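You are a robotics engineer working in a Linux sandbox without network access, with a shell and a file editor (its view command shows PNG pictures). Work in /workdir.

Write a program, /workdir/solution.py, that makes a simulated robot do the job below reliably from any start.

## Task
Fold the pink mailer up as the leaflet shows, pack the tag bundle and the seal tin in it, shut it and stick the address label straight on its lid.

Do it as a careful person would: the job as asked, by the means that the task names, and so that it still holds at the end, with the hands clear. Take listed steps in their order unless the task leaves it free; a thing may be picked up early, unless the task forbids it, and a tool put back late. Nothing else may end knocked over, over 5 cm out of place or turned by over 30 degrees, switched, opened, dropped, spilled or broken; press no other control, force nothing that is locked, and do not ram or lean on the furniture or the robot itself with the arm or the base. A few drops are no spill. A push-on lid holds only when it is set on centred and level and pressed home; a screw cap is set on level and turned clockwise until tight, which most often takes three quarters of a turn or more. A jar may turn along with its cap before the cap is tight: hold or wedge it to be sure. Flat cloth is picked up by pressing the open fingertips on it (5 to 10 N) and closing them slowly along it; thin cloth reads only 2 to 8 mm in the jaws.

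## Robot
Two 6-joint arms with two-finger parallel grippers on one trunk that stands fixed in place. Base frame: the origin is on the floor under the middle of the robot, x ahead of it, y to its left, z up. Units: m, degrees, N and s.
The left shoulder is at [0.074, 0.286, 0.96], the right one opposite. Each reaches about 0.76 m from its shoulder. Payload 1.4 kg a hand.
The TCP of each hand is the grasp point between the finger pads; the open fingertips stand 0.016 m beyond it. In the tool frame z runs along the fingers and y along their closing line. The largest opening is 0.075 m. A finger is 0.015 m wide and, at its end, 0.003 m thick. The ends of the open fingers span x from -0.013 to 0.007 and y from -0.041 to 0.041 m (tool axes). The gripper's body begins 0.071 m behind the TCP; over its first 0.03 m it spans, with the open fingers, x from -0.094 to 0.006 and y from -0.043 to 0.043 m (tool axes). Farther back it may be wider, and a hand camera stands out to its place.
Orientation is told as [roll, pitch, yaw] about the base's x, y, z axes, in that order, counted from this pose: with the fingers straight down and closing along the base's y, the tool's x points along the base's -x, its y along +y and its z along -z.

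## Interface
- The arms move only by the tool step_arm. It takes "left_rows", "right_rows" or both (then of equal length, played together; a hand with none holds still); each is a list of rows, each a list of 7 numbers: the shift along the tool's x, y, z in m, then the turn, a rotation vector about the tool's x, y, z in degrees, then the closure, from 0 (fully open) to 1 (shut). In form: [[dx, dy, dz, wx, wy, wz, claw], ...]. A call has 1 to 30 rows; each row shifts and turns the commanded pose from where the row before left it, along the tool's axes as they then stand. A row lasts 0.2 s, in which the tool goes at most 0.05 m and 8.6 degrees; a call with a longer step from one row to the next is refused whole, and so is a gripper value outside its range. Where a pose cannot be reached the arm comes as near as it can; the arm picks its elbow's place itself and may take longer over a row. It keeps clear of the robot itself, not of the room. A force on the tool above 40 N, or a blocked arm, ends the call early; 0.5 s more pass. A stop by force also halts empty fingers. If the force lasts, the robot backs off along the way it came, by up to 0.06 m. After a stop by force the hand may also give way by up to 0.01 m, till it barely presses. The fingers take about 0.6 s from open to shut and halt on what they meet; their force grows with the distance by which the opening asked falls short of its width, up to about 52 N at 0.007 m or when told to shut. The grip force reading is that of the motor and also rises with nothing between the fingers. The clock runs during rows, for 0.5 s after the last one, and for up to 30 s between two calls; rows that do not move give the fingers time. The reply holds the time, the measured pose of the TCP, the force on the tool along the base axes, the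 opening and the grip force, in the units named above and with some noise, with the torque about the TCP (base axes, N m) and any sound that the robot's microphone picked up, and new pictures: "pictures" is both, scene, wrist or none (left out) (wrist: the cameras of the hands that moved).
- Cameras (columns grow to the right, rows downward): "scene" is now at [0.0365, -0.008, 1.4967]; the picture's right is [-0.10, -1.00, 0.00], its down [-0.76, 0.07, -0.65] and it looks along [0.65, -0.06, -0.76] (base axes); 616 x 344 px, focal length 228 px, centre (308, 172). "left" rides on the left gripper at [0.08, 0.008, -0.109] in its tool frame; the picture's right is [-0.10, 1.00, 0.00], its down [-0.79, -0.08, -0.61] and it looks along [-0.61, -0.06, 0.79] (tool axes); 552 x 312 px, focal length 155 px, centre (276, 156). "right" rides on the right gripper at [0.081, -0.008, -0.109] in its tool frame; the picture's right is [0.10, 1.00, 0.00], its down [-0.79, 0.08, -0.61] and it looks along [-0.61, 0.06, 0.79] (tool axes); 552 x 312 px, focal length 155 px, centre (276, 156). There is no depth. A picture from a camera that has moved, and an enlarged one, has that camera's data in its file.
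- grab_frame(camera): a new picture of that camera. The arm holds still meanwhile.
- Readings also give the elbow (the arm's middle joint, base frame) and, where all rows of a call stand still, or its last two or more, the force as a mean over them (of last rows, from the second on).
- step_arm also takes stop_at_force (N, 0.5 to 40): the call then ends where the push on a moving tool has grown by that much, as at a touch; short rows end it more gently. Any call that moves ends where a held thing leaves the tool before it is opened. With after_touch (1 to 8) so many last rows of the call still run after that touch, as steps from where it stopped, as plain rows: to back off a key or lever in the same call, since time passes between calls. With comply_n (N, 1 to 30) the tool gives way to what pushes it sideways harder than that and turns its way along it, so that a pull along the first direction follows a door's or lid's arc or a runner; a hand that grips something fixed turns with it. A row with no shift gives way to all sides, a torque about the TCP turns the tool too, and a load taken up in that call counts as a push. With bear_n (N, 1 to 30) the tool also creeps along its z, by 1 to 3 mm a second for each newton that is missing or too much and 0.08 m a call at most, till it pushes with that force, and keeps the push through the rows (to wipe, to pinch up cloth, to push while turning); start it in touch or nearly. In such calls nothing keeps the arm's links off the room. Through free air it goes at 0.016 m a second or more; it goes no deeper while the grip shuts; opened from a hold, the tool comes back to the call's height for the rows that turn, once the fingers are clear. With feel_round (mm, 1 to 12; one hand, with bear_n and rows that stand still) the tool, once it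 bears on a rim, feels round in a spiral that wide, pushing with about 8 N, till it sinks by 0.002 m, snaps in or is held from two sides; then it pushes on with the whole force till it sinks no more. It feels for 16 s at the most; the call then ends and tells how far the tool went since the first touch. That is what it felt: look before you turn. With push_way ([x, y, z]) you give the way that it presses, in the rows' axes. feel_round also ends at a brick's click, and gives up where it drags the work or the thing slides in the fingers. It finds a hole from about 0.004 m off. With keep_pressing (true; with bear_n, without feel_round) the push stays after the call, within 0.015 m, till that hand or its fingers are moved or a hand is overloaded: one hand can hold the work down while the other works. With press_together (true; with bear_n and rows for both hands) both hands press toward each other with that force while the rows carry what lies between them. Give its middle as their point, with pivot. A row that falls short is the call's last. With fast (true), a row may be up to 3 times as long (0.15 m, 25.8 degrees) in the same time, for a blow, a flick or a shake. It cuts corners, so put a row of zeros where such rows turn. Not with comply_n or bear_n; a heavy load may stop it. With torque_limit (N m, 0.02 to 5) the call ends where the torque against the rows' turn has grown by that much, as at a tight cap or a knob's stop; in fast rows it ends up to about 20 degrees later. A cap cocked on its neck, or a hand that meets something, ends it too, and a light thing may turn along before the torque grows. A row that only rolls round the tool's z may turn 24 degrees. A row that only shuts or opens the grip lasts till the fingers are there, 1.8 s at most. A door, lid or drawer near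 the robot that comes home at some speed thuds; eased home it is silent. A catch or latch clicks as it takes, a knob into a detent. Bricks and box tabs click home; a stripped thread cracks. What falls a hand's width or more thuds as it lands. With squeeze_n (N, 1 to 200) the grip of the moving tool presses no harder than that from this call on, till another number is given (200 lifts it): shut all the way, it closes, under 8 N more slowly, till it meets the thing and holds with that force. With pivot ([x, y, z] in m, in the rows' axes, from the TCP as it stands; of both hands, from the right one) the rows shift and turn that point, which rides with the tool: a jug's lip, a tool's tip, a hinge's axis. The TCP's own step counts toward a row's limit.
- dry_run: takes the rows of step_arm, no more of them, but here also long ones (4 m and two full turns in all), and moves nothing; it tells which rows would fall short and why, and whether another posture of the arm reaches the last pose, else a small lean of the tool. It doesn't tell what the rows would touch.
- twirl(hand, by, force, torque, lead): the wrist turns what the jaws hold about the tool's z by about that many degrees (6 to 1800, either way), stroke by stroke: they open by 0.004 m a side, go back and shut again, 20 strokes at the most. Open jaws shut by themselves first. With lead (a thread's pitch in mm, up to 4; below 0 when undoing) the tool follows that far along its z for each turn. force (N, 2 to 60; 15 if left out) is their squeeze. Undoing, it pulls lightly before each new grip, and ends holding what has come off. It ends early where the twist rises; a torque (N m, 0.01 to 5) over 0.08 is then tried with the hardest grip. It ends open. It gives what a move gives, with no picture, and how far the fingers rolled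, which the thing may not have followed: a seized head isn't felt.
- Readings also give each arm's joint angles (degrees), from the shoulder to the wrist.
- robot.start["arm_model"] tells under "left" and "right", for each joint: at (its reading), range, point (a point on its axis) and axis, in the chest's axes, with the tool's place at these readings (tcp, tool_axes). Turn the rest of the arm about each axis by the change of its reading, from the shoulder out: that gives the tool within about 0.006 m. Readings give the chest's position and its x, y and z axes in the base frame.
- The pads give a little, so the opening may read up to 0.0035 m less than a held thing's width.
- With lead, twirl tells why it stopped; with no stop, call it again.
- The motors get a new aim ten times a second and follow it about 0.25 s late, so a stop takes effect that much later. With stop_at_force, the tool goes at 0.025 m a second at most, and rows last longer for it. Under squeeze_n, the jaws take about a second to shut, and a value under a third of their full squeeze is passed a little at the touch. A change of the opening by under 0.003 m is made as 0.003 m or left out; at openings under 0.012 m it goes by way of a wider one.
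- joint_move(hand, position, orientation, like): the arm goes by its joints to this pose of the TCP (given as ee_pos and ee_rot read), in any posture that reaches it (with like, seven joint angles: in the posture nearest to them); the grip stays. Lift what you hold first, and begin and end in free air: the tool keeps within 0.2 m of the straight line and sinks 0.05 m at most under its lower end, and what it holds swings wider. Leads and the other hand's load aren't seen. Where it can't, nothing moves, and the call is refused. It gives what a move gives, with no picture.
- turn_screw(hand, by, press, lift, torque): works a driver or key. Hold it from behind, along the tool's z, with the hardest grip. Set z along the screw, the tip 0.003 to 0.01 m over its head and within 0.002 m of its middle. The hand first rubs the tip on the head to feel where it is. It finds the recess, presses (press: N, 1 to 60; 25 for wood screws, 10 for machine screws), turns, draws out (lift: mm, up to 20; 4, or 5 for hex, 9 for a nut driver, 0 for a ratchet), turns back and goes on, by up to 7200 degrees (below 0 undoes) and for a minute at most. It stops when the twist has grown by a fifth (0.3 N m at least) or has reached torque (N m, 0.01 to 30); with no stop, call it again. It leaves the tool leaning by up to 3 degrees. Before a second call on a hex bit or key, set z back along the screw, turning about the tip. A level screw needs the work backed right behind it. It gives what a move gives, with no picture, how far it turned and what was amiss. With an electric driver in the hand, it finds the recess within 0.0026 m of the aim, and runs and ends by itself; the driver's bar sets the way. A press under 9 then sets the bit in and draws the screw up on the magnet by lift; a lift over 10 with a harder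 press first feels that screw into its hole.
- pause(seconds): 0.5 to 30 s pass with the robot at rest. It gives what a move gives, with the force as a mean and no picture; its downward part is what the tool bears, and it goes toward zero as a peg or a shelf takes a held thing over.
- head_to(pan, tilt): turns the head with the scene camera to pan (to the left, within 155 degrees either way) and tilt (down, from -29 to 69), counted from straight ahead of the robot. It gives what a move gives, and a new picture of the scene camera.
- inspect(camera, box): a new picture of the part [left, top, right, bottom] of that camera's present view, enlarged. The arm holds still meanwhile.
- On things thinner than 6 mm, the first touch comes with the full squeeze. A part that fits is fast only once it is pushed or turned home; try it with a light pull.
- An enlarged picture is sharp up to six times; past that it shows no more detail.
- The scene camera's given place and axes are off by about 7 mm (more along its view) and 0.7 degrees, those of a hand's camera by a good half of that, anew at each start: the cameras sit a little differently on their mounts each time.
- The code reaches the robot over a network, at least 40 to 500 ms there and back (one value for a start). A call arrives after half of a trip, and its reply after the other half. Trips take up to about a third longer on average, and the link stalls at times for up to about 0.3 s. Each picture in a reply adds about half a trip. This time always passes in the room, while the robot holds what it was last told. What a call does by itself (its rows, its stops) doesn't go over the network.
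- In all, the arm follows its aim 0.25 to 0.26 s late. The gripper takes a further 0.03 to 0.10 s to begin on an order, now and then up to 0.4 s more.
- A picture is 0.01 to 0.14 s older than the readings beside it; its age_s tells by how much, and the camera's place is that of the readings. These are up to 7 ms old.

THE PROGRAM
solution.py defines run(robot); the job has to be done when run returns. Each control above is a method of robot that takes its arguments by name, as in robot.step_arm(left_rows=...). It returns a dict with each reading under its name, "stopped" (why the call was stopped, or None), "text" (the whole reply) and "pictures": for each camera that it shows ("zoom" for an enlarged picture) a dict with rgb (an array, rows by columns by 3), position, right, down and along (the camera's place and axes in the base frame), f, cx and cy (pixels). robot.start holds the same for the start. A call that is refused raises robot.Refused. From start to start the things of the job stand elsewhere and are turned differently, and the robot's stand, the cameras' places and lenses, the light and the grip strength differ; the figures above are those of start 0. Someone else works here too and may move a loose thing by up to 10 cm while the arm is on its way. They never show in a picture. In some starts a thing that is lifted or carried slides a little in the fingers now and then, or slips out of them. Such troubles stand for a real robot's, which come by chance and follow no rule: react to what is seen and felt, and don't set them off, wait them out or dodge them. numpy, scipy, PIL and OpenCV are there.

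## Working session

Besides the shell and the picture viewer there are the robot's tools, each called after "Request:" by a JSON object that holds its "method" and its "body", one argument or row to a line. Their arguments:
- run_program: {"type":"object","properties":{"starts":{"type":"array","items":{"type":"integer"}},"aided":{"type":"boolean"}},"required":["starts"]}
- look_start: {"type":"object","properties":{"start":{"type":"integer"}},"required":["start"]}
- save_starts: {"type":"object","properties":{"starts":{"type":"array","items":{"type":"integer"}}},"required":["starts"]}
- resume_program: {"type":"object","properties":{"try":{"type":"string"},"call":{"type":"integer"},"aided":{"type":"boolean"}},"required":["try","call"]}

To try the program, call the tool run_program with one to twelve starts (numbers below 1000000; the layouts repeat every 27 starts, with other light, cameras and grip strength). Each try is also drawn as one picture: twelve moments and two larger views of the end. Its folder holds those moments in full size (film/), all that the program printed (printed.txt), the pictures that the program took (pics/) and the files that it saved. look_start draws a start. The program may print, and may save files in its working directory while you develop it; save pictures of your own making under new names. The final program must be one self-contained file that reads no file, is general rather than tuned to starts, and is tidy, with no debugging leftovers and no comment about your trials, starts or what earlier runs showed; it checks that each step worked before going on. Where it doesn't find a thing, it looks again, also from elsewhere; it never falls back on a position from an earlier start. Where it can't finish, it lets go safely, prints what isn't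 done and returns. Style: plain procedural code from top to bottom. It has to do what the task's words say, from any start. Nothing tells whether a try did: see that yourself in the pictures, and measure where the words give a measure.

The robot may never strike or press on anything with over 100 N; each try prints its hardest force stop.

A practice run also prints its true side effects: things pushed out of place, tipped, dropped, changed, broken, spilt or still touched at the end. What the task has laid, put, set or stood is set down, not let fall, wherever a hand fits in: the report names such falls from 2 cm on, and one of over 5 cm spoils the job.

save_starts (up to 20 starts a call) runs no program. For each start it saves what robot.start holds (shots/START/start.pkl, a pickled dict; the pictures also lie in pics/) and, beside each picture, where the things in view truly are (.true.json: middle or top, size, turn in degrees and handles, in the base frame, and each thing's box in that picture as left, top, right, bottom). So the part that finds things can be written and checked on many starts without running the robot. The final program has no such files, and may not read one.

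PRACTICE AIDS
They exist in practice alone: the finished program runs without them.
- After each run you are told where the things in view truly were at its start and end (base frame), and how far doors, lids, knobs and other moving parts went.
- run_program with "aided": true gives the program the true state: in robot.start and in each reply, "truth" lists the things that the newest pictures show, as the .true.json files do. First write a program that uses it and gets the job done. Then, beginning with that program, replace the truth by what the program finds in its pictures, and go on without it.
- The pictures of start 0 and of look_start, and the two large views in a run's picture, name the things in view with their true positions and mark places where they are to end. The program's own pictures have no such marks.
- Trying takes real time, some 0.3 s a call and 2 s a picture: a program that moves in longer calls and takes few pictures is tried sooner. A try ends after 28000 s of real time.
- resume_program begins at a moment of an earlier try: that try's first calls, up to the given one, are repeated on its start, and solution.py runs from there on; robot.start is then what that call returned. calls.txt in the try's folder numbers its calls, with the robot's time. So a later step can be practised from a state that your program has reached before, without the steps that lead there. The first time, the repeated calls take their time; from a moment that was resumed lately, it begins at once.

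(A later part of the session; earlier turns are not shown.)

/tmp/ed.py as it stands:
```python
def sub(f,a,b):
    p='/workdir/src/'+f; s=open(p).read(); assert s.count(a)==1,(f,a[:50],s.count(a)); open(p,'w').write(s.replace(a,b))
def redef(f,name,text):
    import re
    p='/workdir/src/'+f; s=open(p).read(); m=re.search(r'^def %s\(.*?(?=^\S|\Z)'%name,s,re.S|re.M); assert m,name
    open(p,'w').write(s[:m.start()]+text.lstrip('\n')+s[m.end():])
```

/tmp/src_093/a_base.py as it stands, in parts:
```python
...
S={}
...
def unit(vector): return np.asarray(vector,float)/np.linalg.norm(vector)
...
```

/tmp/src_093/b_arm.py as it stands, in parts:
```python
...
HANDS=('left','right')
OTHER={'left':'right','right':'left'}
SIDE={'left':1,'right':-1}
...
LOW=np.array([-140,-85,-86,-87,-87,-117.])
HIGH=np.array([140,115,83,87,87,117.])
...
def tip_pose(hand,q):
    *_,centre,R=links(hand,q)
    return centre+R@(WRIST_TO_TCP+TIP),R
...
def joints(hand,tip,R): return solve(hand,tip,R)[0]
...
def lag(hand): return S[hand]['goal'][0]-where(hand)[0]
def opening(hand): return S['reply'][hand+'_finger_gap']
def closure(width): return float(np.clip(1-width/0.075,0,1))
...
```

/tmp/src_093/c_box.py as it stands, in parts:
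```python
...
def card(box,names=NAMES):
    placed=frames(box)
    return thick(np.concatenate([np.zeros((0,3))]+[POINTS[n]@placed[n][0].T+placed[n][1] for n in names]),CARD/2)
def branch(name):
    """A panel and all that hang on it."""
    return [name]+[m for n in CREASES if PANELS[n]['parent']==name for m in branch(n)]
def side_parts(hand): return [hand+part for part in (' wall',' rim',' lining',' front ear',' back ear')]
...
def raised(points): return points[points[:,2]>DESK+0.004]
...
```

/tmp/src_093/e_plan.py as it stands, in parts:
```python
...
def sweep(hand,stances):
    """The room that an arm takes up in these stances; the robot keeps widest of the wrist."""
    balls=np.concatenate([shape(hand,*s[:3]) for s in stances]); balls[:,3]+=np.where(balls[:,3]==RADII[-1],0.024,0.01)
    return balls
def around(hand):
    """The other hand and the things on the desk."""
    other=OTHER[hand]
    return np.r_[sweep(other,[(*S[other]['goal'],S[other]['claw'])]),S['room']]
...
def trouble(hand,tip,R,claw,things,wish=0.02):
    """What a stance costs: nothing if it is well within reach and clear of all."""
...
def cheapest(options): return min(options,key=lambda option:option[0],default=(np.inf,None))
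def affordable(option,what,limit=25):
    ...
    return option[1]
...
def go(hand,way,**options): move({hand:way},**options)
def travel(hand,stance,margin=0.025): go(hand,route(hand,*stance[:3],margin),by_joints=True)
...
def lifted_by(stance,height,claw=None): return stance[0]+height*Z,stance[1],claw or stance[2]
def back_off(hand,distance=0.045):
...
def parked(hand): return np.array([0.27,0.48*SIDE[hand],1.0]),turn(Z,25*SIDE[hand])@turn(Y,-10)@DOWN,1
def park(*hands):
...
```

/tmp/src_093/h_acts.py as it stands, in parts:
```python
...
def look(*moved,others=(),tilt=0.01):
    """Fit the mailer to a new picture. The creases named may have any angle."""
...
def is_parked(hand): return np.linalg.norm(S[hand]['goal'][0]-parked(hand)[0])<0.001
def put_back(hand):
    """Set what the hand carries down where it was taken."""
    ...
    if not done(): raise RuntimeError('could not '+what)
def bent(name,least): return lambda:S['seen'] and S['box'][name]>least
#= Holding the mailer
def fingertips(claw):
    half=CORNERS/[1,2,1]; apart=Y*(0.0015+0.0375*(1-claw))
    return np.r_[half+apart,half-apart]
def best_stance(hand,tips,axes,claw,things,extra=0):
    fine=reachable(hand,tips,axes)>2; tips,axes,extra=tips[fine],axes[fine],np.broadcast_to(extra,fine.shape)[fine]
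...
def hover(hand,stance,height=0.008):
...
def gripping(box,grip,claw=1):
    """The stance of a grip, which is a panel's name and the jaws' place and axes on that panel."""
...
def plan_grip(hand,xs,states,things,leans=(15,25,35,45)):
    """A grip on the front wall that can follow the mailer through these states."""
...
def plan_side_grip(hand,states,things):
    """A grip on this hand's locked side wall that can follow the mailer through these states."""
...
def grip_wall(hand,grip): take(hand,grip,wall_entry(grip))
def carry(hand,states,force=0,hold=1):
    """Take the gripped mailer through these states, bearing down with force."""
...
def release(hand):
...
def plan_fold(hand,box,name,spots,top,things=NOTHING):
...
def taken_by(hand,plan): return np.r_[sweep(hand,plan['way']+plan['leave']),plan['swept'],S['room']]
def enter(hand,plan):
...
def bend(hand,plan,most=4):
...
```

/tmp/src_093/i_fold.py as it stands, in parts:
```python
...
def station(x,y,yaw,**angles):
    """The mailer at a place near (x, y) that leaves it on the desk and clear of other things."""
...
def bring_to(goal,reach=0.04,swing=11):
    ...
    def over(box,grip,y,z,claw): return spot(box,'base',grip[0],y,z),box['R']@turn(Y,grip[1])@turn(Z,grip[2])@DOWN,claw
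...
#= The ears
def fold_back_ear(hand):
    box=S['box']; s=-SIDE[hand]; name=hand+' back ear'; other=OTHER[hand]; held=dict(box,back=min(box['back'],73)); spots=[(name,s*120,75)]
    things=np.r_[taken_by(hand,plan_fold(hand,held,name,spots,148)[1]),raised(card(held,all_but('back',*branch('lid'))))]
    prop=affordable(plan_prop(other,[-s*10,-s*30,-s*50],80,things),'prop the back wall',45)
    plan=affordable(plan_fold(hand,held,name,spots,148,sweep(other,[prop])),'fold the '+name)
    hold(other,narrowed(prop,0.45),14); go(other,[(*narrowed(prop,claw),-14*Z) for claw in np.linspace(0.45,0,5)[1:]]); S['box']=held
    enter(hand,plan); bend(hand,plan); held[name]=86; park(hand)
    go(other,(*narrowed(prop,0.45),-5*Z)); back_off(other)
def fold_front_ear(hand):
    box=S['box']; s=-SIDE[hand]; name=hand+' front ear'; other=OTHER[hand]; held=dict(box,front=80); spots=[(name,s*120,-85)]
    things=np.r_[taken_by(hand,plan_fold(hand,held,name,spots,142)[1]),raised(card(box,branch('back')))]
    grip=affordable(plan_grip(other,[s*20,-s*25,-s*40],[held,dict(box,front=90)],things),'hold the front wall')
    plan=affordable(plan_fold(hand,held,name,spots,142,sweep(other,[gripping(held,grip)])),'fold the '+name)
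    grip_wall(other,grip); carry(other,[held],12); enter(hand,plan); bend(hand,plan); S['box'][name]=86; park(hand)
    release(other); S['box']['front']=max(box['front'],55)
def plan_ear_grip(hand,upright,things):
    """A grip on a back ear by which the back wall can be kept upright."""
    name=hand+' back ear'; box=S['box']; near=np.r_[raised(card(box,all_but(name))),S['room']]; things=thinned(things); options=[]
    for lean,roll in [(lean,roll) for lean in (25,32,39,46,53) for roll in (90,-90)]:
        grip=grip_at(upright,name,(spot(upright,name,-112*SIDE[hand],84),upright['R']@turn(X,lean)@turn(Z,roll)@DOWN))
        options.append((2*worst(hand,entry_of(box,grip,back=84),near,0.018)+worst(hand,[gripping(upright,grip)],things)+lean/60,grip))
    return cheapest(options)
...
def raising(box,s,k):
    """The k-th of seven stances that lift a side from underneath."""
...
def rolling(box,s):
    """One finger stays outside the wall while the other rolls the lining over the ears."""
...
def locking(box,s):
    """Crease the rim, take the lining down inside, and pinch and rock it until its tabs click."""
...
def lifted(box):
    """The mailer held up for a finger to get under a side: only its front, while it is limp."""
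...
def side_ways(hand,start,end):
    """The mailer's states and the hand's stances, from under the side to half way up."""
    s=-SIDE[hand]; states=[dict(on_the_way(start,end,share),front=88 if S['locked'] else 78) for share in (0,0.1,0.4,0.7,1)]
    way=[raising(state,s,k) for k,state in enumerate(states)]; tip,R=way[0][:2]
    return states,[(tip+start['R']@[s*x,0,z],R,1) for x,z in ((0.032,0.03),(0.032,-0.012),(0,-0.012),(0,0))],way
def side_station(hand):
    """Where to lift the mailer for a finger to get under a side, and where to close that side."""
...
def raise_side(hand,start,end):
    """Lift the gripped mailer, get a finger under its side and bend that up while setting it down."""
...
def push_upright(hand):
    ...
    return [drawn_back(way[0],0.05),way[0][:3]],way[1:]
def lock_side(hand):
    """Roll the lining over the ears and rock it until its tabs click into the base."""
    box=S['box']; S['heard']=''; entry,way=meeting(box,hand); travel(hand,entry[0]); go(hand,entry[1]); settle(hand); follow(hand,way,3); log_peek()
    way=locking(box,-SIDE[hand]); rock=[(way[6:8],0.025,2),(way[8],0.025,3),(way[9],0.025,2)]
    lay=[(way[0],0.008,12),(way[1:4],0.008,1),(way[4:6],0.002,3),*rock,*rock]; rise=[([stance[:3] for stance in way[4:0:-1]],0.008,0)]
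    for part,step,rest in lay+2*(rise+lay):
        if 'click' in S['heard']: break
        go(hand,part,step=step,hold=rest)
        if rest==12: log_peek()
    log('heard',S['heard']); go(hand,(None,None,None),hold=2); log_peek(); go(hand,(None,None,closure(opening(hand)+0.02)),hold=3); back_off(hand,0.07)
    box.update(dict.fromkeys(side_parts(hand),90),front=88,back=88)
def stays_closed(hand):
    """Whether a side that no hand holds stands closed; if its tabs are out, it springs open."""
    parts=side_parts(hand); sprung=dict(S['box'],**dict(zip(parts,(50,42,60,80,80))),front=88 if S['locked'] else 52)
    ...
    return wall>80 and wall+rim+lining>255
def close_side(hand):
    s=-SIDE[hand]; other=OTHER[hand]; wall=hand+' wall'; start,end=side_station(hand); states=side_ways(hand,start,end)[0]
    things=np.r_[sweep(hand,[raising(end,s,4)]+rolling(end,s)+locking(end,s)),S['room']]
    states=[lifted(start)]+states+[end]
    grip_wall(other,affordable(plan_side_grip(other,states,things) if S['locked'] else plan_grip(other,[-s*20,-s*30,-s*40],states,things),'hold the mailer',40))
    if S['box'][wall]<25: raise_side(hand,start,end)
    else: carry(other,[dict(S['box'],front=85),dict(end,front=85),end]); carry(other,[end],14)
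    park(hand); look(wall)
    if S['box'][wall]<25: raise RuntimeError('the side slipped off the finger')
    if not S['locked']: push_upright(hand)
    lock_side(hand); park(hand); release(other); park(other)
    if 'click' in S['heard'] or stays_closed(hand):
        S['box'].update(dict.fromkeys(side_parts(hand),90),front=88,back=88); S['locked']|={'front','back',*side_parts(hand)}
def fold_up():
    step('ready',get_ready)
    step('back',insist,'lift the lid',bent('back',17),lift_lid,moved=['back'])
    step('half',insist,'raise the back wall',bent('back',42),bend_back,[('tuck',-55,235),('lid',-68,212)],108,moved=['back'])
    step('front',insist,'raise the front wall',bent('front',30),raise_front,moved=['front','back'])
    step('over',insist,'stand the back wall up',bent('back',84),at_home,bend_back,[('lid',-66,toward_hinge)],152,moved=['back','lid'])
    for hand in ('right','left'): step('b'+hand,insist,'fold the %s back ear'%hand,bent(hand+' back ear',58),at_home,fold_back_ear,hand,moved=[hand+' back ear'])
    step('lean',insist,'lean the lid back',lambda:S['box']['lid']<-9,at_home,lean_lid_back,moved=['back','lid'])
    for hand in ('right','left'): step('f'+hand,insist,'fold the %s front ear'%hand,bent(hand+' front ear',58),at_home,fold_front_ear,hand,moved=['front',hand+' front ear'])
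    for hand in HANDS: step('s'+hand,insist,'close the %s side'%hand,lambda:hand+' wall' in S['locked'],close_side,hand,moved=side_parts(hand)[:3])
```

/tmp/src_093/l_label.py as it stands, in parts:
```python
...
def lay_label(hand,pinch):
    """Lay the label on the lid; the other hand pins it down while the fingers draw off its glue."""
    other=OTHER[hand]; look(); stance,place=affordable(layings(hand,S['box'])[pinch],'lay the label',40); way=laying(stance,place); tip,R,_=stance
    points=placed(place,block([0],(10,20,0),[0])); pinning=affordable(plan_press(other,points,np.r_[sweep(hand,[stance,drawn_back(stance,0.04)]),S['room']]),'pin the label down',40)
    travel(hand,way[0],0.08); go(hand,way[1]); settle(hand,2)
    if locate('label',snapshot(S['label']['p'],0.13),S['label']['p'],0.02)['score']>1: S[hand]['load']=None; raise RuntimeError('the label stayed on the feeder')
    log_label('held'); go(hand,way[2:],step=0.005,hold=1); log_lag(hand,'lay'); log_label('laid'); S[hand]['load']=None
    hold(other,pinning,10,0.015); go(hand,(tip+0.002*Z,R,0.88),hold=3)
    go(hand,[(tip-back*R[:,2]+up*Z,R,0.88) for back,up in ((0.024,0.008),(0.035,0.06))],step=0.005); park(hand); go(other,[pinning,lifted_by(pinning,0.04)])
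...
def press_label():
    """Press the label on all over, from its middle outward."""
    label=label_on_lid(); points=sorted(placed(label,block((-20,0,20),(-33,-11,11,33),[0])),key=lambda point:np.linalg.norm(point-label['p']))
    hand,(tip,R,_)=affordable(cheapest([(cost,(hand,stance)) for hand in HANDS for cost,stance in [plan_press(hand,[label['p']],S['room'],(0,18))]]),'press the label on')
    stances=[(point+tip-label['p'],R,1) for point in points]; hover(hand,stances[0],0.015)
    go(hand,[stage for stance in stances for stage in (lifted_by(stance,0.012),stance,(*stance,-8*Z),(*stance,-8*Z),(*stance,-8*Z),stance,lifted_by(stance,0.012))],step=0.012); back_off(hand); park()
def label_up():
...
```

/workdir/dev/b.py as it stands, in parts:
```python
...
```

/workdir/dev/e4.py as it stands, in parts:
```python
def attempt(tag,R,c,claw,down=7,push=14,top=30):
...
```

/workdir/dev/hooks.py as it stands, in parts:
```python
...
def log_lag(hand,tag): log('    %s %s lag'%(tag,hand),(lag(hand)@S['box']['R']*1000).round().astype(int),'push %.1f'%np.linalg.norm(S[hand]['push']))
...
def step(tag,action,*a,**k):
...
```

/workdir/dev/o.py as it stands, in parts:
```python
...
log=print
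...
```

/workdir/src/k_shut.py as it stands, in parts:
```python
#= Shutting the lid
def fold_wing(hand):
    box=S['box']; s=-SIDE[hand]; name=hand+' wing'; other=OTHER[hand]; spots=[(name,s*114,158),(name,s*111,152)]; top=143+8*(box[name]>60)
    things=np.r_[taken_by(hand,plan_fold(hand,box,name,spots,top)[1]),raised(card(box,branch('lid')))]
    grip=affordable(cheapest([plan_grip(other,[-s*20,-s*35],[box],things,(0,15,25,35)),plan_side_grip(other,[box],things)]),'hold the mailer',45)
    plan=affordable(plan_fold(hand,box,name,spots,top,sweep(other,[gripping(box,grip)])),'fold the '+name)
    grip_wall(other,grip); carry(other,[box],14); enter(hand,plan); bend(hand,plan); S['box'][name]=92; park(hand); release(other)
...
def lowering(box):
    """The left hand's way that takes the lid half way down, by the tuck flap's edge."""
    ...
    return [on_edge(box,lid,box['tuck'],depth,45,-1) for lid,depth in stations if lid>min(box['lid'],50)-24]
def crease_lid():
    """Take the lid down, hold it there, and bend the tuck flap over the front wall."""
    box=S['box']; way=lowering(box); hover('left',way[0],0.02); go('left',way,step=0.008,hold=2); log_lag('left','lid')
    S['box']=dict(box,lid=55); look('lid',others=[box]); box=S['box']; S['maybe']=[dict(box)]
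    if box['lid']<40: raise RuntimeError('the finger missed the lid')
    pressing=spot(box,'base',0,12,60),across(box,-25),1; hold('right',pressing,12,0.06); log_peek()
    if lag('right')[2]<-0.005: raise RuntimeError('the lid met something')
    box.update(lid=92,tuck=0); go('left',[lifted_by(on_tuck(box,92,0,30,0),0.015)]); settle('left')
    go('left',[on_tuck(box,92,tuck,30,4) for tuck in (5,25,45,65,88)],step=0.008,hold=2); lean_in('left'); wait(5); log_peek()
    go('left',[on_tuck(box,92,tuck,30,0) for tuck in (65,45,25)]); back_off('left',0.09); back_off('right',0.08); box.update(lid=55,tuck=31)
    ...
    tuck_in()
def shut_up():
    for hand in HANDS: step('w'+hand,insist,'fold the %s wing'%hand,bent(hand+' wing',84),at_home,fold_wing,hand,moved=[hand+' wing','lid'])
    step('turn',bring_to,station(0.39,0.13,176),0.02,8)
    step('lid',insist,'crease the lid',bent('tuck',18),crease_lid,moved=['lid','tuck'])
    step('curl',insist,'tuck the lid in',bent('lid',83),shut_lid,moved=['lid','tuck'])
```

```bash
cd /workdir; cat dev/ed.py; cat > /tmp/e1.py <<'EOF'
exec(open('/workdir/dev/ed.py').read())
redef('h_acts.py','let_go','''def succeeds(what,action,*arguments):
    try: action(*arguments); return True
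    except RuntimeError as snag: print('While trying to %s, %s.'%(what,snag)); log('SNAG',what,':',snag); return False
def open_up(hand):
    arm=S[hand]; go(hand,(None,None,None))
    if arm['load']: put_back(hand)
    if arm['grip'] or opening(hand)>0.003: go(hand,(None,None,0.3 if arm['grip'] else closure(opening(hand)+0.018)),hold=3,squeeze_n=200)
def withdraw(hand,outward):
    """Draw the hand back and up, with this share of a step out to its own side, and park it."""
    tip,R=S[hand]['goal']; ends=[tip+0.06*unit(lift*Z+(outward+more)*SIDE[hand]*Y-R[:,2]) for more in (0,0.3) for lift in (0,0.7,2)]
    poses=[tip_pose(hand,np.clip(joints(hand,end,R),LOW+3,HIGH-3)) for end in ends]; S[hand]['grip']=None
    go(hand,(*cheapest([(trouble(hand,*pose,1,around(hand),0.04)+k/5,pose) for k,pose in enumerate(poses)])[1],None),squeeze_n=200); park(hand)
def let_go():
    """Take both hands off whatever they touch, and park them."""
    for outward in (0,0.7,2,4):
        for hand in sorted(HANDS,key=lambda hand:S[hand]['grip'] is not None):
            if not is_parked(hand): succeeds('let go',open_up,hand); succeeds('draw back',withdraw,hand,outward)
''')
redef('h_acts.py','insist','''def attempt(what,action,*arguments,moved=()):
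    """Act, step back and look."""
    log('==',what)
    if not (succeeds(what,action,*arguments) and succeeds('step back',park)): let_go()
    look(*moved)
def insist(what,done,action,*arguments,moved=(),tries=4):
    for _ in range(tries):
        if done(): return
        attempt(what,action,*arguments,moved=moved)
    if not done(): raise RuntimeError('could not '+what)
''')
sub('h_acts.py',"def bent(name,least): return lambda:S['seen'] and S['box'][name]>least",'''def bent(name,least): return lambda:S['seen'] and S['box'][name]>least
def set_flap(name,least,wish,action,moved):
    """Fold a flap in to the least angle, and try twice more for the wished one."""
    insist('fold the '+name,bent(name,least),at_home,action,name,moved=moved)
    for _ in range(2):
        if S['box'][name]<wish: attempt('fold the %s farther'%name,at_home,action,name,moved=moved)''')
sub('i_fold.py',"def fold_back_ear(hand):\n    box=S['box']; s=-SIDE[hand]; name=hand+' back ear'; other","def fold_back_ear(name):\n    box=S['box']; hand=name.split()[0]; s=-SIDE[hand]; other")
sub('i_fold.py',"def fold_front_ear(hand):\n    box=S['box']; s=-SIDE[hand]; name=hand+' front ear'; other","def fold_front_ear(name):\n    box=S['box']; hand=name.split()[0]; s=-SIDE[hand]; other")
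sub('i_fold.py',"def plan_ear_grip(",'''def fold_flap(name):
    """Hold the tray, whose walls stand firm by now, and bend an ear or a wing over."""
    box=S['box']; hand=name.split()[0]; s=-SIDE[hand]; other=OTHER[hand]; top=151+5*(box[name]>80) if 'wing' in name else 146
    spots=[(name,s*x,y) for x,y in {'wing':[(114,158),(111,152)],'back':[(120,75),(114,80)],'front':[(120,-85),(114,-85)]}[name.split()[1]]]
    things=np.r_[taken_by(hand,plan_fold(hand,box,name,spots,top)[1]),raised(card(box,branch('lid')))]
    grip=affordable(cheapest([plan_grip(other,[-s*20,-s*35],[box],things,(0,15,25,35)),plan_side_grip(other,[box],things)]),'hold the mailer',45)
    plan=affordable(plan_fold(hand,box,name,spots,top,sweep(other,[gripping(box,grip)])),'fold the '+name)
    grip_wall(other,grip); carry(other,[box],14); enter(hand,plan); bend(hand,plan); S['box'][name]=90; park(hand); release(other)
def set_ear(hand,end):
    name='%s %s ear'%(hand,end); action=fold_flap if S['locked'] else fold_back_ear if end=='back' else fold_front_ear
    set_flap(name,58,80,action,[name]+['front']*(action is fold_front_ear))
def plan_ear_grip(''')
sub('i_fold.py',"((0.032,0.03),(0.032,-0.012),(0,-0.012),(0,0))","((0.042,0.03),(0.042,-0.012),(0,-0.012),(0,0))")
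sub('i_fold.py',"""go(hand,(None,None,closure(opening(hand)+0.02)),hold=3); back_off(hand,0.07)
    box.update(dict.fromkeys(side_parts(hand),90),front=88,back=88)""","""box.update(dict.fromkeys(side_parts(hand),90),front=88,back=88)
    if 'click' in S['heard']: mark_closed(hand)
    go(hand,(None,None,closure(opening(hand)+0.02)),hold=3); go(hand,(S[hand]['goal'][0]+[0,0.01*SIDE[hand],0.064],None,None))""")
sub('i_fold.py',"def lock_side(hand):","""def mark_closed(hand):
    S['box'].update(dict.fromkeys(side_parts(hand),90),front=88,back=88); S['locked']|={'front','back',*side_parts(hand)}
def lock_side(hand):""")
redef('i_fold.py','close_side','''def close_side(hand):
    s=-SIDE[hand]; other=OTHER[hand]; wall,rim=side_parts(hand)[:2]
    for end in ('back','front') if S['box'][wall]<25 else (): set_ear(hand,end)
    start,end=side_station(hand); states=[lifted(start)]+side_ways(hand,start,end)[0]+[end]
    things=np.r_[sweep(hand,[raising(end,s,4)]+rolling(end,s)+locking(end,s)),S['room']]
    grip_wall(other,affordable(plan_side_grip(other,states,things) if S['locked'] else plan_grip(other,[-s*20,-s*30,-s*40],states,things),'hold the mailer',40))
    if S['box'][wall]<25: raise_side(hand,start,end)
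    else: carry(other,[dict(S['box'],front=85),dict(end,front=85),end]); carry(other,[end],14)
    park(hand); look(wall,rim,others=[dict(S['box'],**{wall:3,rim:angle}) for angle in (0,45)])
    if S['box'][wall]<25:
        # An ear that stands out keeps the wall down, so that the rim bends instead.
        S['box'].update({ear:min(S['box'][ear],74) for ear in side_parts(hand)[3:] if S['box'][rim]>15}); raise RuntimeError('the side did not rise')
    if not S['locked']: push_upright(hand)
    lock_side(hand); park(hand); release(other); park(other)
    if wall not in S['locked'] and stays_closed(hand): mark_closed(hand)
''')
sub('i_fold.py',"step('b'+hand,insist,'fold the %s back ear'%hand,bent(hand+' back ear',58),at_home,fold_back_ear,hand,moved=[hand+' back ear'])","step('b'+hand,set_ear,hand,'back')")
sub('i_fold.py',"step('f'+hand,insist,'fold the %s front ear'%hand,bent(hand+' front ear',58),at_home,fold_front_ear,hand,moved=['front',hand+' front ear'])","step('f'+hand,set_ear,hand,'front')")
redef('k_shut.py','fold_wing','''def set_wing(hand): set_flap(hand+' wing',80,88,fold_flap,[hand+' wing','lid'])
def turn_round(): bring_to(station(0.39,0.13,176),0.02,8)
''')
sub('k_shut.py',"""    box=S['box']; way=lowering(box); hover('left',way[0],0.02); go('left',way,step=0.008,hold=2); log_lag('left','lid')
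""","""    for hand in HANDS if S.pop('wings in doubt',False) else (): set_wing(hand)
    turn_round(); box=S['box']; way=lowering(box); hover('left',way[0],0.02); go('left',way,step=0.008,hold=2); log_lag('left','lid')
    if lag('left')[2]<-0.012: blame_wings()
""")
sub('k_shut.py',"raise RuntimeError('the lid met something')","blame_wings()")
sub('k_shut.py',"def crease_lid():","""def blame_wings():
    S['wings in doubt']=True; S['maybe']=[dict(S['box'],lid=angle) for angle in (0,20)]; S['box'].update({hand+' wing':80 for hand in HANDS})
    raise RuntimeError('a wing kept the lid up')
def crease_lid():""")
redef('k_shut.py','shut_up','''def shut_up():
    for hand in HANDS: step('w'+hand,set_wing,hand)
    step('lid',insist,'crease the lid',lambda:bent('tuck',18)() and S['box']['lid']>40,crease_lid,moved=['lid','tuck'])
    step('curl',insist,'tuck the lid in',bent('lid',83),shut_lid,moved=['lid','tuck'])
''')
sub('l_label.py',"other=OTHER[hand]; look(); stance","other=OTHER[hand]; travel(hand,parked(hand),0.08); look(); stance")
sub('l_label.py',"go(hand,[stage for stance in stances for stage in (lifted_by(stance,0.012),stance,(*stance,-8*Z),(*stance,-8*Z),(*stance,-8*Z),stance,lifted_by(stance,0.012))],step=0.012)",
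"""dabs=((0.01,0),(0.01,0),(0.004,0),(0,0),(0,2),(0,4),(0,7),(0,7),(0,7),(0,3),(0,0),(0.01,0))
    go(hand,[(*lifted_by(stance,height),-force*Z) for stance in stances for height,force in dabs],step=0.012)""")
sub('l_label.py',"hover(hand,stances[0],0.015)\n    dabs","hover(hand,stances[0],0.015)\n    dabs") if False else None
EOF
python3 /tmp/e1.py; grep -n "dabs" src/l_label.py | cut -c1-120; python3 dev/b.py once=3; python3 -c "exec(open('/workdir/dev/o.py').read())"
```

```text
def sub(f,a,b):
    p='/workdir/src/'+f; s=open(p).read(); assert s.count(a)==1,(f,a[:50],s.count(a)); open(p,'w').write(s.replace(a,b))
def redef(f,name,text):
    import re
    p='/workdir/src/'+f; s=open(p).read(); m=re.search(r'^def %s\(.*?(?=^\S|\Z)'%name,s,re.S|re.M); assert m,name
    open(p,'w').write(s[:m.start()]+text.lstrip('\n')+s[m.end():])
73:    dabs=((0.01,0),(0.01,0),(0.004,0),(0,0),(0,2),(0,4),(0,7),(0,7),(0,7),(0,3),(0,0),(0.01,0))
74:    go(hand,[(*lifted_by(stance,height),-force*Z) for stance in stances for height,force in dabs],step=0.012); back_o
```

```bash
cd /workdir; grep -h "lid left lag" runs/09[345]_*/log.txt
```

```text
[521]     lid left lag [ 0 -1  2] push 1.0
[547]     lid left lag [-1  1  4] push 1.0
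[573]     lid left lag [0 1 2] push 1.0
[501]     lid left lag [ 0 -1  2] push 1.0
[668]     lid left lag [1 0 3] push 1.0
[500]     lid left lag [-1 -2 -2] push 0.0
[548]     lid left lag [ -1 -17 -23] push 0.0
[558]     lid left lag [ -4 -14 -23] push 0.0
```

Request:
{"method": "run_program", "body": {
  "starts": [28,30,32,33,35,36,37,41,45,46,47,50],
  "aided": true
}}

```text
start 28: the program ran to its end; ended at 1560 s after 757 calls; force stops 0; side effects: none; picture: runs/096_start28/film.png
truly, at the start (base frame, m): pink mailer middle [0.473, 0.279, 0.751], turned -24.0 degrees; tag bundle middle [0.532, -0.26, 0.768], turned 33.0 degrees; pink mailer inside top [0.475, 0.283, 0.752], turned -24.0 degrees; seal tin middle [0.574, -0.325, 0.767], turned 33.0 degrees; address label middle [0.483, -0.184, 0.834], turned 33.0 degrees; pink mailer left front ear middle [0.341, 0.246, 0.751], turned to -0.0 degrees (shut 90.0, open 0.0); pink mailer front wall middle [0.439, 0.202, 0.751], turned to 0.0 degrees (shut 90.0, open 0.0); pink mailer left outer wall middle [0.368, 0.326, 0.751], turned to -0.0 degrees (shut 90.0, open 0.0); pink mailer left wall top middle [0.34, 0.338, 0.751], turned to -0.0 degrees (shut 90.0, open 0.0); pink mailer left inner wall middle [0.311, 0.351, 0.751], turned to -0.0 degrees (shut 90.0, open 0.0); pink mailer right front ear middle [0.539, 0.159, 0.751], turned to -0.0 degrees (shut 90.0, open 0.0); pink mailer left back ear middle [0.408, 0.399, 0.751], turned to 0.0 degrees (shut 90.0, open 0.0); pink mailer back wall middle [0.508, 0.357, 0.751], turned to -0.0 degrees (shut 90.0, open 0.0); pink mailer right outer wall middle [0.579, 0.233, 0.751], turned to -0.0 degrees (shut 90.0, open 0.0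); pink mailer right wall top middle [0.607, 0.22, 0.751], turned to 0.0 degrees (shut 90.0, open 0.0); pink mailer right back ear middle [0.606, 0.312, 0.751], turned to 0.0 degrees (shut 90.0, open 0.0)
truly, at the end (base frame, m): pink mailer middle [0.385, 0.118, 0.751], turned 179.0 degrees; pink mailer inside top [0.385, 0.114, 0.752], turned 179.0 degrees; address label middle [0.361, 0.115, 0.808], turned -3.0 degrees; pink mailer front wall middle [0.387, 0.174, 0.78], turned to 89.7 degrees (shut 90.0, open 0.0); pink mailer tuck flap middle [0.387, 0.172, 0.779], turned to 88.1 degrees (shut 90.0, open 0.0); pink mailer right front ear middle [0.303, 0.151, 0.779], turned to 89.5 degrees (shut 90.0, open 0.0); pink mailer right wall top middle [0.302, 0.12, 0.809], turned to 88.9 degrees (shut 90.0, open 0.0); pink mailer right lid wing middle [0.311, 0.12, 0.785], turned to 97.8 degrees (shut 90.0, open 0.0); pink mailer right outer wall middle [0.299, 0.12, 0.78], turned to 89.6 degrees (shut 90.0, open 0.0); pink mailer right inner wall middle [0.304, 0.119, 0.781], turned to 90.8 degrees (shut 90.0, open 0.0); pink mailer lid middle [0.385, 0.117, 0.807], turned to 91.4 degrees (shut 90.0, open 0.0); swap goods board middle [0.508, -0.222, 0.754], turned 33.0 degrees; label feeder middle [0.461, -0.15, 0.796], turned 33.0 degrees
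truly, parts that move: pink mailer left front ear turns from 90 (shut) to 0 (open) degrees: -0 at the start, -0 to 158 on the way, 89.5 at the end; pink mailer front wall turns from 90 (shut) to 0 (open) degrees: 0 at the start, -7.2 to 91.5 on the way, 89.7 at the end; pink mailer left outer wall turns from 90 (shut) to 0 (open) degrees: -0 at the start, -0.2 to 90.6 on the way, 89.6 at the end; pink mailer left wall top turns from 90 (shut) to 0 (open) degrees: -0 at the start, -0 to 102.2 on the way, 89.9 at the end; pink mailer left inner wall turns from 90 (shut) to 0 (open) degrees: -0 at the start, -0.1 to 98.3 on the way, 89.7 at the end; pink mailer right front ear turns from 90 (shut) to 0 (open) degrees: -0 at the start, -0 to 143.3 on the way, 89.5 at the end; pink mailer left back ear turns from 90 (shut) to 0 (open) degrees: 0 at the start, -11.4 to 162.7 on the way, 89.5 at the end; pink mailer back wall turns from 90 (shut) to 0 (open) degrees: -0 at the start, -1.5 to 146.1 on the way, 90.8 at the end

start 30: the program ran to its end; ended at 1524 s after 683 calls; force stops 0; side effects: none; picture: runs/096_start30/film.png
truly, at the start (base frame, m): pink mailer middle [0.44, 0.185, 0.751], turned -89.0 degrees; tag bundle middle [0.405, -0.216, 0.768], turned -165.0 degrees; pink mailer inside top [0.444, 0.185, 0.752], turned -89.0 degrees; seal tin middle [0.386, -0.141, 0.767], turned -165.0 degrees; address label middle [0.428, -0.303, 0.834], turned -165.0 degrees; swap goods board middle [0.417, -0.259, 0.754], turned -165.0 degrees; pink mailer right front ear middle [0.359, 0.076, 0.751], turned to -0.0 degrees (shut 90.0, open 0.0); pink mailer front wall middle [0.356, 0.184, 0.751], turned to 0.0 degrees (shut 90.0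, open 0.0); pink mailer right inner wall middle [0.443, 0.008, 0.751], turned to 0.0 degrees (shut 90.0, open 0.0); label feeder middle [0.439, -0.342, 0.796], turned -165.0 degrees; pink mailer right wall top middle [0.443, 0.039, 0.751], turned to 0.0 degrees (shut 90.0, open 0.0); pink mailer right outer wall middle [0.442, 0.07, 0.751], turned to -0.0 degrees (shut 90.0, open 0.0); pink mailer left front ear middle [0.355, 0.292, 0.751], turned to -0.0 degrees (shut 90.0, open 0.0); pink mailer right back ear middle [0.526, 0.079, 0.751], turned to 0.0 degrees (shut 90.0, open 0.0); pink mailer left outer wall middle [0.438, 0.3, 0.751], turned to -0.0 degrees (shut 90.0, open 0.0); pink mailer back wall middle [0.525, 0.187, 0.751], turned to -0.0 degrees (shut 90.0, open 0.0)
truly, at the end (base frame, m): address label middle [0.428, -0.303, 0.834], turned -165.0 degrees; label feeder middle [0.439, -0.342, 0.796], turned -165.0 degrees; swap goods board middle [0.417, -0.259, 0.754], turned -165.0 degrees; pink mailer front wall middle [0.377, 0.179, 0.78], turned to 89.7 degrees (shut 90.0, open 0.0); pink mailer tuck flap middle [0.377, 0.177, 0.779], turned to 88.0 degrees (shut 90.0, open 0.0); pink mailer right wall top middle [0.292, 0.125, 0.809], turned to 88.4 degrees (shut 90.0, open 0.0); pink mailer right lid wing middle [0.302, 0.125, 0.786], turned to 100.0 degrees (shut 90.0, open 0.0); pink mailer right outer wall middle [0.29, 0.125, 0.78], turned to 89.5 degrees (shut 90.0, open 0.0); pink mailer lid middle [0.376, 0.123, 0.807], turned to 91.5 degrees (shut 90.0, open 0.0); desk top right drawer middle [0.512, -0.462, 0.636], slid to 0.0 (shut 0.0, open 0.33)
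truly, parts that move: pink mailer right front ear turns from 90 (shut) to 0 (open) degrees: -0 at the start, -0 to 149 on the way, 89.5 at the end; pink mailer front wall turns from 90 (shut) to 0 (open) degrees: 0 at the start, -7.3 to 91.5 on the way, 89.7 at the end; pink mailer right inner wall turns from 90 (shut) to 0 (open) degrees: 0 at the start, 0 to 106.4 on the way, 90.9 at the end; pink mailer right wall top turns from 90 (shut) to 0 (open) degrees: 0 at the start, -0.1 to 104.5 on the way, 88.4 at the end; pink mailer right outer wall turns from 90 (shut) to 0 (open) degrees: -0 at the start, -0 to 90.5 on the way, 89.5 at the end; pink mailer left front ear turns from 90 (shut) to 0 (open) degrees: -0 at the start, -0 to 145.4 on the way, 89.5 at the end; pink mailer right back ear turns from 90 (shut) to 0 (open) degrees: 0 at the start, -15.1 to 153 on the way, 89.5 at the end; pink mailer left outer wall turns from 90 (shut) to 0 (open) degrees: -0 at the start, -0.2 to 90.5 on the way, 89.6 at the end
While trying to pack the tag bundle, the tag bundle is not in the jaws.
While trying to stick the label on, the label was not where it had been seen.
While trying to stick the label on, the label was not where it had been seen.
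While trying to stick the label on, the label was not where it had been seen.

start 32: the program ran to its end; ended at 1679 s after 775 calls; force stops 1, the hardest at 40 N; side effects: none; picture: runs/096_start32/film.png
truly, at the start (base frame, m): pink mailer middle [0.468, 0.205, 0.751], turned -88.0 degrees; tag bundle middle [0.563, -0.299, 0.768], turned 19.0 degrees; pink mailer inside top [0.472, 0.206, 0.752], turned -88.0 degrees; seal tin middle [0.589, -0.372, 0.767], turned 19.0 degrees; address label middle [0.533, -0.214, 0.834], turned 19.0 degrees; pink mailer right front ear middle [0.389, 0.094, 0.751], turned to -0.0 degrees (shut 90.0, open 0.0); pink mailer front wall middle [0.383, 0.202, 0.751], turned to -0.0 degrees (shut 90.0, open 0.0); pink mailer right wall top middle [0.474, 0.059, 0.751], turned to 0.0 degrees (shut 90.0, open 0.0); pink mailer right outer wall middle [0.473, 0.091, 0.751], turned to -0.0 degrees (shut 90.0, open 0.0); pink mailer right inner wall middle [0.475, 0.028, 0.751], turned to 0.0 degrees (shut 90.0, open 0.0); pink mailer left front ear middle [0.38, 0.31, 0.751], turned to -0.0 degrees (shut 90.0, open 0.0); pink mailer right back ear middle [0.556, 0.101, 0.751], turned to 0.0 degrees (shut 90.0, open 0.0); label feeder middle [0.52, -0.176, 0.796], turned 19.0 degrees; pink mailer back wall middle [0.553, 0.209, 0.751], turned to -0.0 degrees (shut 90.0, open 0.0); pink mailer left outer wall middle [0.463, 0.32, 0.751], turned to -0.0 degrees (shut 90.0, open 0.0); pink mailer left wall top middle [0.462, 0.352, 0.751], turned to 0.0 degrees (shut 90.0, open 0.0)
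truly, at the end (base frame, m): pink mailer middle [0.412, 0.125, 0.751], turned 179.0 degrees; pink mailer inside top [0.412, 0.121, 0.752], turned 179.0 degrees; address label middle [0.533, -0.214, 0.834], turned 19.0 degrees; pink mailer right front ear middle [0.329, 0.158, 0.779], turned to 89.5 degrees (shut 90.0, open 0.0); pink mailer front wall middle [0.413, 0.181, 0.78], turned to 89.7 degrees (shut 90.0, open 0.0); pink mailer tuck flap middle [0.413, 0.179, 0.779], turned to 88.1 degrees (shut 90.0, open 0.0); pink mailer right wall top middle [0.329, 0.126, 0.809], turned to 87.0 degrees (shut 90.0, open 0.0); swap goods board middle [0.548, -0.257, 0.754], turned 19.0 degrees; label feeder middle [0.52, -0.176, 0.796], turned 19.0 degrees; pink mailer right lid wing middle [0.338, 0.127, 0.785], turned to 97.9 degrees (shut 90.0, open 0.0); pink mailer right outer wall middle [0.326, 0.126, 0.78], turned to 89.6 degrees (shut 90.0, open 0.0); pink mailer right inner wall middle [0.331, 0.126, 0.781], turned to 92.9 degrees (shut 90.0, open 0.0); pink mailer lid middle [0.412, 0.124, 0.807], turned to 91.4 degrees (shut 90.0, open 0.0)
truly, parts that move: pink mailer right front ear turns from 90 (shut) to 0 (open) degrees: -0 at the start, -0 to 144.4 on the way, 89.5 at the end; pink mailer front wall turns from 90 (shut) to 0 (open) degrees: -0 at the start, -5.9 to 91.5 on the way, 89.7 at the end; pink mailer right wall top turns from 90 (shut) to 0 (open) degrees: 0 at the start, -0.1 to 104.3 on the way, 87 at the end; pink mailer right outer wall turns from 90 (shut) to 0 (open) degrees: -0 at the start, -0.1 to 90.5 on the way, 89.6 at the end; pink mailer right inner wall turns from 90 (shut) to 0 (open) degrees: 0 at the start, 0 to 93.4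 on the way, 92.9 at the end; pink mailer left front ear turns from 90 (shut) to 0 (open) degrees: -0 at the start, -0 to 154.8 on the way, 89.5 at the end; pink mailer right back ear turns from 90 (shut) to 0 (open) degrees: 0 at the start, -20.9 to 152.8 on the way, 89.5 at the end; pink mailer back wall turns from 90 (shut) to 0 (open) degrees: -0 at the start, -1.3 to 149.8 on the way, 90.7 at the end
While trying to close the left side, the arms were stopped: stopped in row 5 (right hand): the force on the tool passed its limit at 40 N (the readings are from after the stop); the commanded pose is now the measured one.
While trying to pack the tag bundle, the tag bundle is not in the jaws.
While trying to stick the label on, the label was not where it had been seen.
While trying to stick the label on, the label was not where it had been seen.
While trying to stick the label on, the label was not where it had been seen.

start 33: the program ran to its end; ended at 864 s after 402 calls; force stops 0; side effects: none; picture: runs/096_start33/film.png
truly, at the start (base frame, m): pink mailer middle [0.457, 0.294, 0.751], turned -67.0 degrees; tag bundle middle [0.627, -0.156, 0.768], turned 38.0 degrees; pink mailer inside top [0.461, 0.296, 0.752], turned -67.0 degrees; seal tin middle [0.675, -0.217, 0.767], turned 38.0 degrees; address label middle [0.572, -0.084, 0.834], turned 38.0 degrees; pink mailer right front ear middle [0.422, 0.162, 0.751], turned to -0.0 degrees (shut 90.0, open 0.0); pink mailer front wall middle [0.379, 0.261, 0.751], turned to -0.0 degrees (shut 90.0, open 0.0); pink mailer right outer wall middle [0.502, 0.189, 0.751], turned to -0.0 degrees (shut 90.0, open 0.0); pink mailer right wall top middle [0.514, 0.16, 0.751],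 turned to 0.0 degrees (shut 90.0, open 0.0); pink mailer left front ear middle [0.338, 0.361, 0.751], turned to -0.0 degrees (shut 90.0, open 0.0); pink mailer right inner wall middle [0.526, 0.131, 0.751], turned to 0.0 degrees (shut 90.0, open 0.0); label feeder middle [0.547, -0.052, 0.796], turned 38.0 degrees; pink mailer left outer wall middle [0.412, 0.4, 0.751], turned to -0.0 degrees (shut 90.0, open 0.0); pink mailer right back ear middle [0.576, 0.228, 0.751], turned to 0.0 degrees (shut 90.0, open 0.0); pink mailer back wall middle [0.535, 0.328, 0.751], turned to -0.0 degrees (shut 90.0, open 0.0); pink mailer left wall top middle [0.4, 0.429, 0.751], turned to 0.0 degrees (shut 90.0, open 0.0)
truly, at the end (base frame, m): pink mailer middle [0.462, 0.249, 0.751], turned -106.0 degrees; tag bundle middle [0.627, -0.156, 0.768], turned 38.0 degrees; pink mailer inside top [0.466, 0.248, 0.752], turned -106.0 degrees; seal tin middle [0.675, -0.217, 0.767], turned 38.0 degrees; address label middle [0.572, -0.084, 0.834], turned 38.0 degrees; pink mailer left front ear middle [0.419, 0.373, 0.771], turned to -0.0 degrees (shut 90.0, open 0.0); pink mailer front wall middle [0.389, 0.269, 0.772], turned to 46.1 degrees (shut 90.0, open 0.0); pink mailer left lid wing middle [0.548, 0.327, 0.866], turned to 12.5 degrees (shut 90.0, open 0.0); pink mailer left inner wall middle [0.51, 0.419, 0.751], turned to 0.0 degrees (shut 90.0, open 0.0); pink mailer left wall top middle [0.501, 0.39, 0.751], turned to 0.0 degrees (shut 90.0, open 0.0); pink mailer left outer wall middle [0.493, 0.36, 0.751], turned to -0.0 degrees (shut 90.0, open 0.0); pink mailer tuck flap middle [0.533, 0.229, 0.944], turned to 0.1 degrees (shut 90.0, open 0.0); pink mailer left back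 ear middle [0.516, 0.319, 0.78], turned to 91.9 degrees (shut 90.0, open 0.0); pink mailer lid middle [0.525, 0.231, 0.863], turned to -1.7 degrees (shut 90.0, open 0.0); pink mailer right front ear middle [0.361, 0.165, 0.771], turned to 1.1 degrees (shut 90.0, open 0.0); pink mailer back wall middle [0.518, 0.233, 0.78], turned to 85.7 degrees (shut 90.0, open 0.0)
truly, parts that move: pink mailer right front ear turns from 90 (shut) to 0 (open) degrees: -0 at the start, -0 to 2.8 on the way, 1.1 at the end; pink mailer front wall turns from 90 (shut) to 0 (open) degrees: -0 at the start, -7.6 to 83.6 on the way, 46.1 at the end; pink mailer right outer wall turns from 90 (shut) to 0 (open) degrees: -0 at the start, -0.4 to 2.2 on the way, 0.6 at the end; pink mailer right wall top turns from 90 (shut) to 0 (open) degrees: 0 at the start, -0.3 to 4 on the way, -0 at the end; pink mailer left front ear turns from 90 (shut) to 0 (open) degrees: -0 at the start, -0 to -0 on the way, -0 at the end; pink mailer right inner wall turns from 90 (shut) to 0 (open) degrees: 0 at the start, 0 to 4 on the way, 0 at the end; pink mailer left outer wall turns from 90 (shut) to 0 (open) degrees: -0 at the start, -0 to 0.6 on the way, -0 at the end; pink mailer right back ear turns from 90 (shut) to 0 (open) degrees: 0 at the start, -14.8 to 145 on the way, 68.2 at the end

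start 35: the program ran to its end; ended at 937 s after 469 calls; force stops 0; side effects: none; picture: runs/096_start35/film.png
truly, at the start (base frame, m): pink mailer middle [0.343, 0.175, 0.751], turned -96.0 degrees; tag bundle middle [0.485, -0.161, 0.768], turned -178.0 degrees; pink mailer inside top [0.347, 0.175, 0.752], turned -96.0 degrees; seal tin middle [0.483, -0.084, 0.767], turned -178.0 degrees; address label middle [0.488, -0.251, 0.834], turned -178.0 degrees; pink mailer front wall middle [0.259, 0.184, 0.751], turned to -0.0 degrees (shut 90.0, open 0.0); pink mailer right front ear middle [0.249, 0.076, 0.751], turned to -0.0 degrees (shut 90.0, open 0.0); pink mailer right outer wall middle [0.331, 0.061, 0.751], turned to 0.0 degrees (shut 90.0, open 0.0); pink mailer right wall top middle [0.328, 0.03, 0.751], turned to 0.0 degrees (shut 90.0, open 0.0); pink mailer back wall middle [0.427, 0.167, 0.751], turned to -0.0 degrees (shut 90.0, open 0.0); pink mailer right back ear middle [0.415, 0.059, 0.751], turned to 0.0 degrees (shut 90.0, open 0.0); pink mailer right inner wall middle [0.325, -0.001, 0.751], turned to 0.0 degrees (shut 90.0, open 0.0); pink mailer left front ear middle [0.271, 0.291, 0.751], turned to -0.0 degrees (shut 90.0, open 0.0); pink mailer left outer wall middle [0.355, 0.29, 0.751], turned to -0.0 degrees (shut 90.0, open 0.0); pink mailer left wall top middle [0.358, 0.321, 0.751], turned to 0.0 degrees (shut 90.0, open 0.0); pink mailer left back ear middle [0.437, 0.274, 0.751], turned to 0.0 degrees (shut 90.0, open 0.0)
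truly, at the end (base frame, m): pink mailer middle [0.376, 0.148, 0.751], turned -92.0 degrees; tag bundle middle [0.614, -0.196, 0.759], turned 163.0 degrees; pink mailer inside top [0.38, 0.148, 0.752], turned -92.0 degrees; seal tin middle [0.483, -0.084, 0.767], turned -178.0 degrees; address label middle [0.488, -0.251, 0.834], turned -178.0 degrees; pink mailer left lid wing middle [0.445, 0.244, 0.865], turned to 11.4 degrees (shut 90.0, open 0.0); pink mailer left wall top middle [0.379, 0.232, 0.809], turned to 88.9 degrees (shut 90.0, open 0.0); pink mailer left front ear middle [0.347, 0.233, 0.779], turned to 89.5 degrees (shut 90.0, open 0.0); pink mailer left outer wall middle [0.379, 0.234, 0.78], turned to 89.6 degrees (shut 90.0, open 0.0); pink mailer left inner wall middle [0.379, 0.229, 0.781], turned to 91.5 degrees (shut 90.0, open 0.0); pink mailer left back ear middle [0.411, 0.23, 0.779], turned to 89.5 degrees (shut 90.0, open 0.0); label feeder middle [0.489, -0.292, 0.796], turned -178.0 degrees; pink mailer tuck flap middle [0.462, 0.145, 0.941], turned to 0.2 degrees (shut 90.0, open 0.0); pink mailer lid middle [0.445, 0.145, 0.863], turned to -11.5 degrees (shut 90.0, open 0.0); pink mailer front wall middle [0.32, 0.15, 0.78], turned to 89.0 degrees (shut 90.0, open 0.0); pink mailer back wall middle [0.432, 0.146, 0.78], turned to 89.0 degrees (shut 90.0, open 0.0)
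truly, parts that move: pink mailer front wall turns from 90 (shut) to 0 (open) degrees: -0 at the start, -7.1 to 89.6 on the way, 89 at the end; pink mailer right front ear turns from 90 (shut) to 0 (open) degrees: -0 at the start, -0 to 142.4 on the way, 89.5 at the end; pink mailer right outer wall turns from 90 (shut) to 0 (open) degrees: 0 at the start, -0.1 to 90.5 on the way, 89.5 at the end; pink mailer right wall top turns from 90 (shut) to 0 (open) degrees: 0 at the start, -0.1 to 101.6 on the way, 90.3 at the end; pink mailer back wall turns from 90 (shut) to 0 (open) degrees: -0 at the start, -0.9 to 147.3 on the way, 89 at the end; pink mailer right back ear turns from 90 (shut) to 0 (open) degrees: 0 at the start, -14.2 to 149.6 on the way, 89.5 at the end; pink mailer right inner wall turns from 90 (shut) to 0 (open) degrees: 0 at the start, 0 to 95.1 on the way, 89 at the end; pink mailer left front ear turns from 90 (shut) to 0 (open) degrees: -0 at the start, -0 to 145.5 on the way, 89.5 at the end
While trying to slide the blank to the desk's edge, the arms were stopped: out of reach.
While trying to draw back, the arms were stopped: out of reach.
While trying to pack the tag bundle, the tag bundle is not in the jaws.
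While trying to pack the tag bundle, the tag bundle is not in the jaws.
While trying to pack the tag bundle, the tag bundle is not in the jaws.

start 36: the program ran to its end; ended at 1200 s after 546 calls; force stops 0; side effects: none; picture: runs/096_start36/film.png
truly, at the start (base frame, m): pink mailer middle [0.466, 0.095, 0.751], turned -59.0 degrees; tag bundle middle [0.529, -0.296, 0.768], turned 29.0 degrees; pink mailer inside top [0.469, 0.097, 0.752], turned -59.0 degrees; seal tin middle [0.567, -0.363, 0.767], turned 29.0 degrees; address label middle [0.485, -0.217, 0.834], turned 29.0 degrees; pink mailer left front ear middle [0.339, 0.146, 0.751], turned to -0.0 degrees (shut 90.0, open 0.0); pink mailer front wall middle [0.393, 0.052, 0.751], turned to 0.0 degrees (shut 90.0, open 0.0); pink mailer left outer wall middle [0.407, 0.194, 0.751], turned to -0.0 degrees (shut 90.0, open 0.0); pink mailer right front ear middle [0.449, -0.04, 0.751], turned to -0.0 degrees (shut 90.0, open 0.0); pink mailer left wall top middle [0.391, 0.221, 0.751], turned to 0.0 degrees (shut 90.0, open 0.0); pink mailer left inner wall middle [0.376, 0.248, 0.751], turned to 0.0 degrees (shut 90.0, open 0.0); pink mailer right outer wall middle [0.524, -0.004, 0.751], turned to -0.0 degrees (shut 90.0, open 0.0); label feeder middle [0.465, -0.181, 0.796], turned 29.0 degrees; pink mailer left back ear middle [0.483, 0.23, 0.751], turned to 0.0 degrees (shut 90.0, open 0.0); pink mailer right wall top middle [0.54, -0.031, 0.751], turned to 0.0 degrees (shut 90.0, open 0.0); pink mailer back wall middle [0.539, 0.138, 0.751], turned to -0.0 degrees (shut 90.0, open 0.0)
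truly, at the end (base frame, m): pink mailer middle [0.39, 0.153, 0.751], turned -89.0 degrees; tag bundle middle [0.511, -0.251, 0.768], turned 31.0 degrees; pink mailer inside top [0.394, 0.153, 0.752], turned -89.0 degrees; seal tin middle [0.567, -0.363, 0.767], turned 29.0 degrees; address label middle [0.485, -0.217, 0.834], turned 29.0 degrees; pink mailer left lid wing middle [0.454, 0.253, 0.865], turned to 11.7 degrees (shut 90.0, open 0.0); pink mailer left wall top middle [0.388, 0.237, 0.809], turned to 89.1 degrees (shut 90.0, open 0.0); pink mailer left front ear middle [0.357, 0.236, 0.778], turned to 89.5 degrees (shut 90.0, open 0.0); pink mailer left outer wall middle [0.388, 0.239, 0.78], turned to 89.6 degrees (shut 90.0, open 0.0); pink mailer left inner wall middle [0.388, 0.234, 0.781], turned to 91.3 degrees (shut 90.0, open 0.0); pink mailer left back ear middle [0.42, 0.237, 0.779], turned to 89.5 degrees (shut 90.0, open 0.0); swap goods board middle [0.507, -0.256, 0.754], turned 29.0 degrees; pink mailer lid middle [0.46, 0.154, 0.862], turned to -12.6 degrees (shut 90.0, open 0.0); label feeder middle [0.465, -0.181, 0.796], turned 29.0 degrees; pink mailer front wall middle [0.334, 0.152, 0.78], turned to 89.8 degrees (shut 90.0, open 0.0); pink mailer back wall middle [0.446, 0.154, 0.78], turned to 89.0 degrees (shut 90.0, open 0.0)
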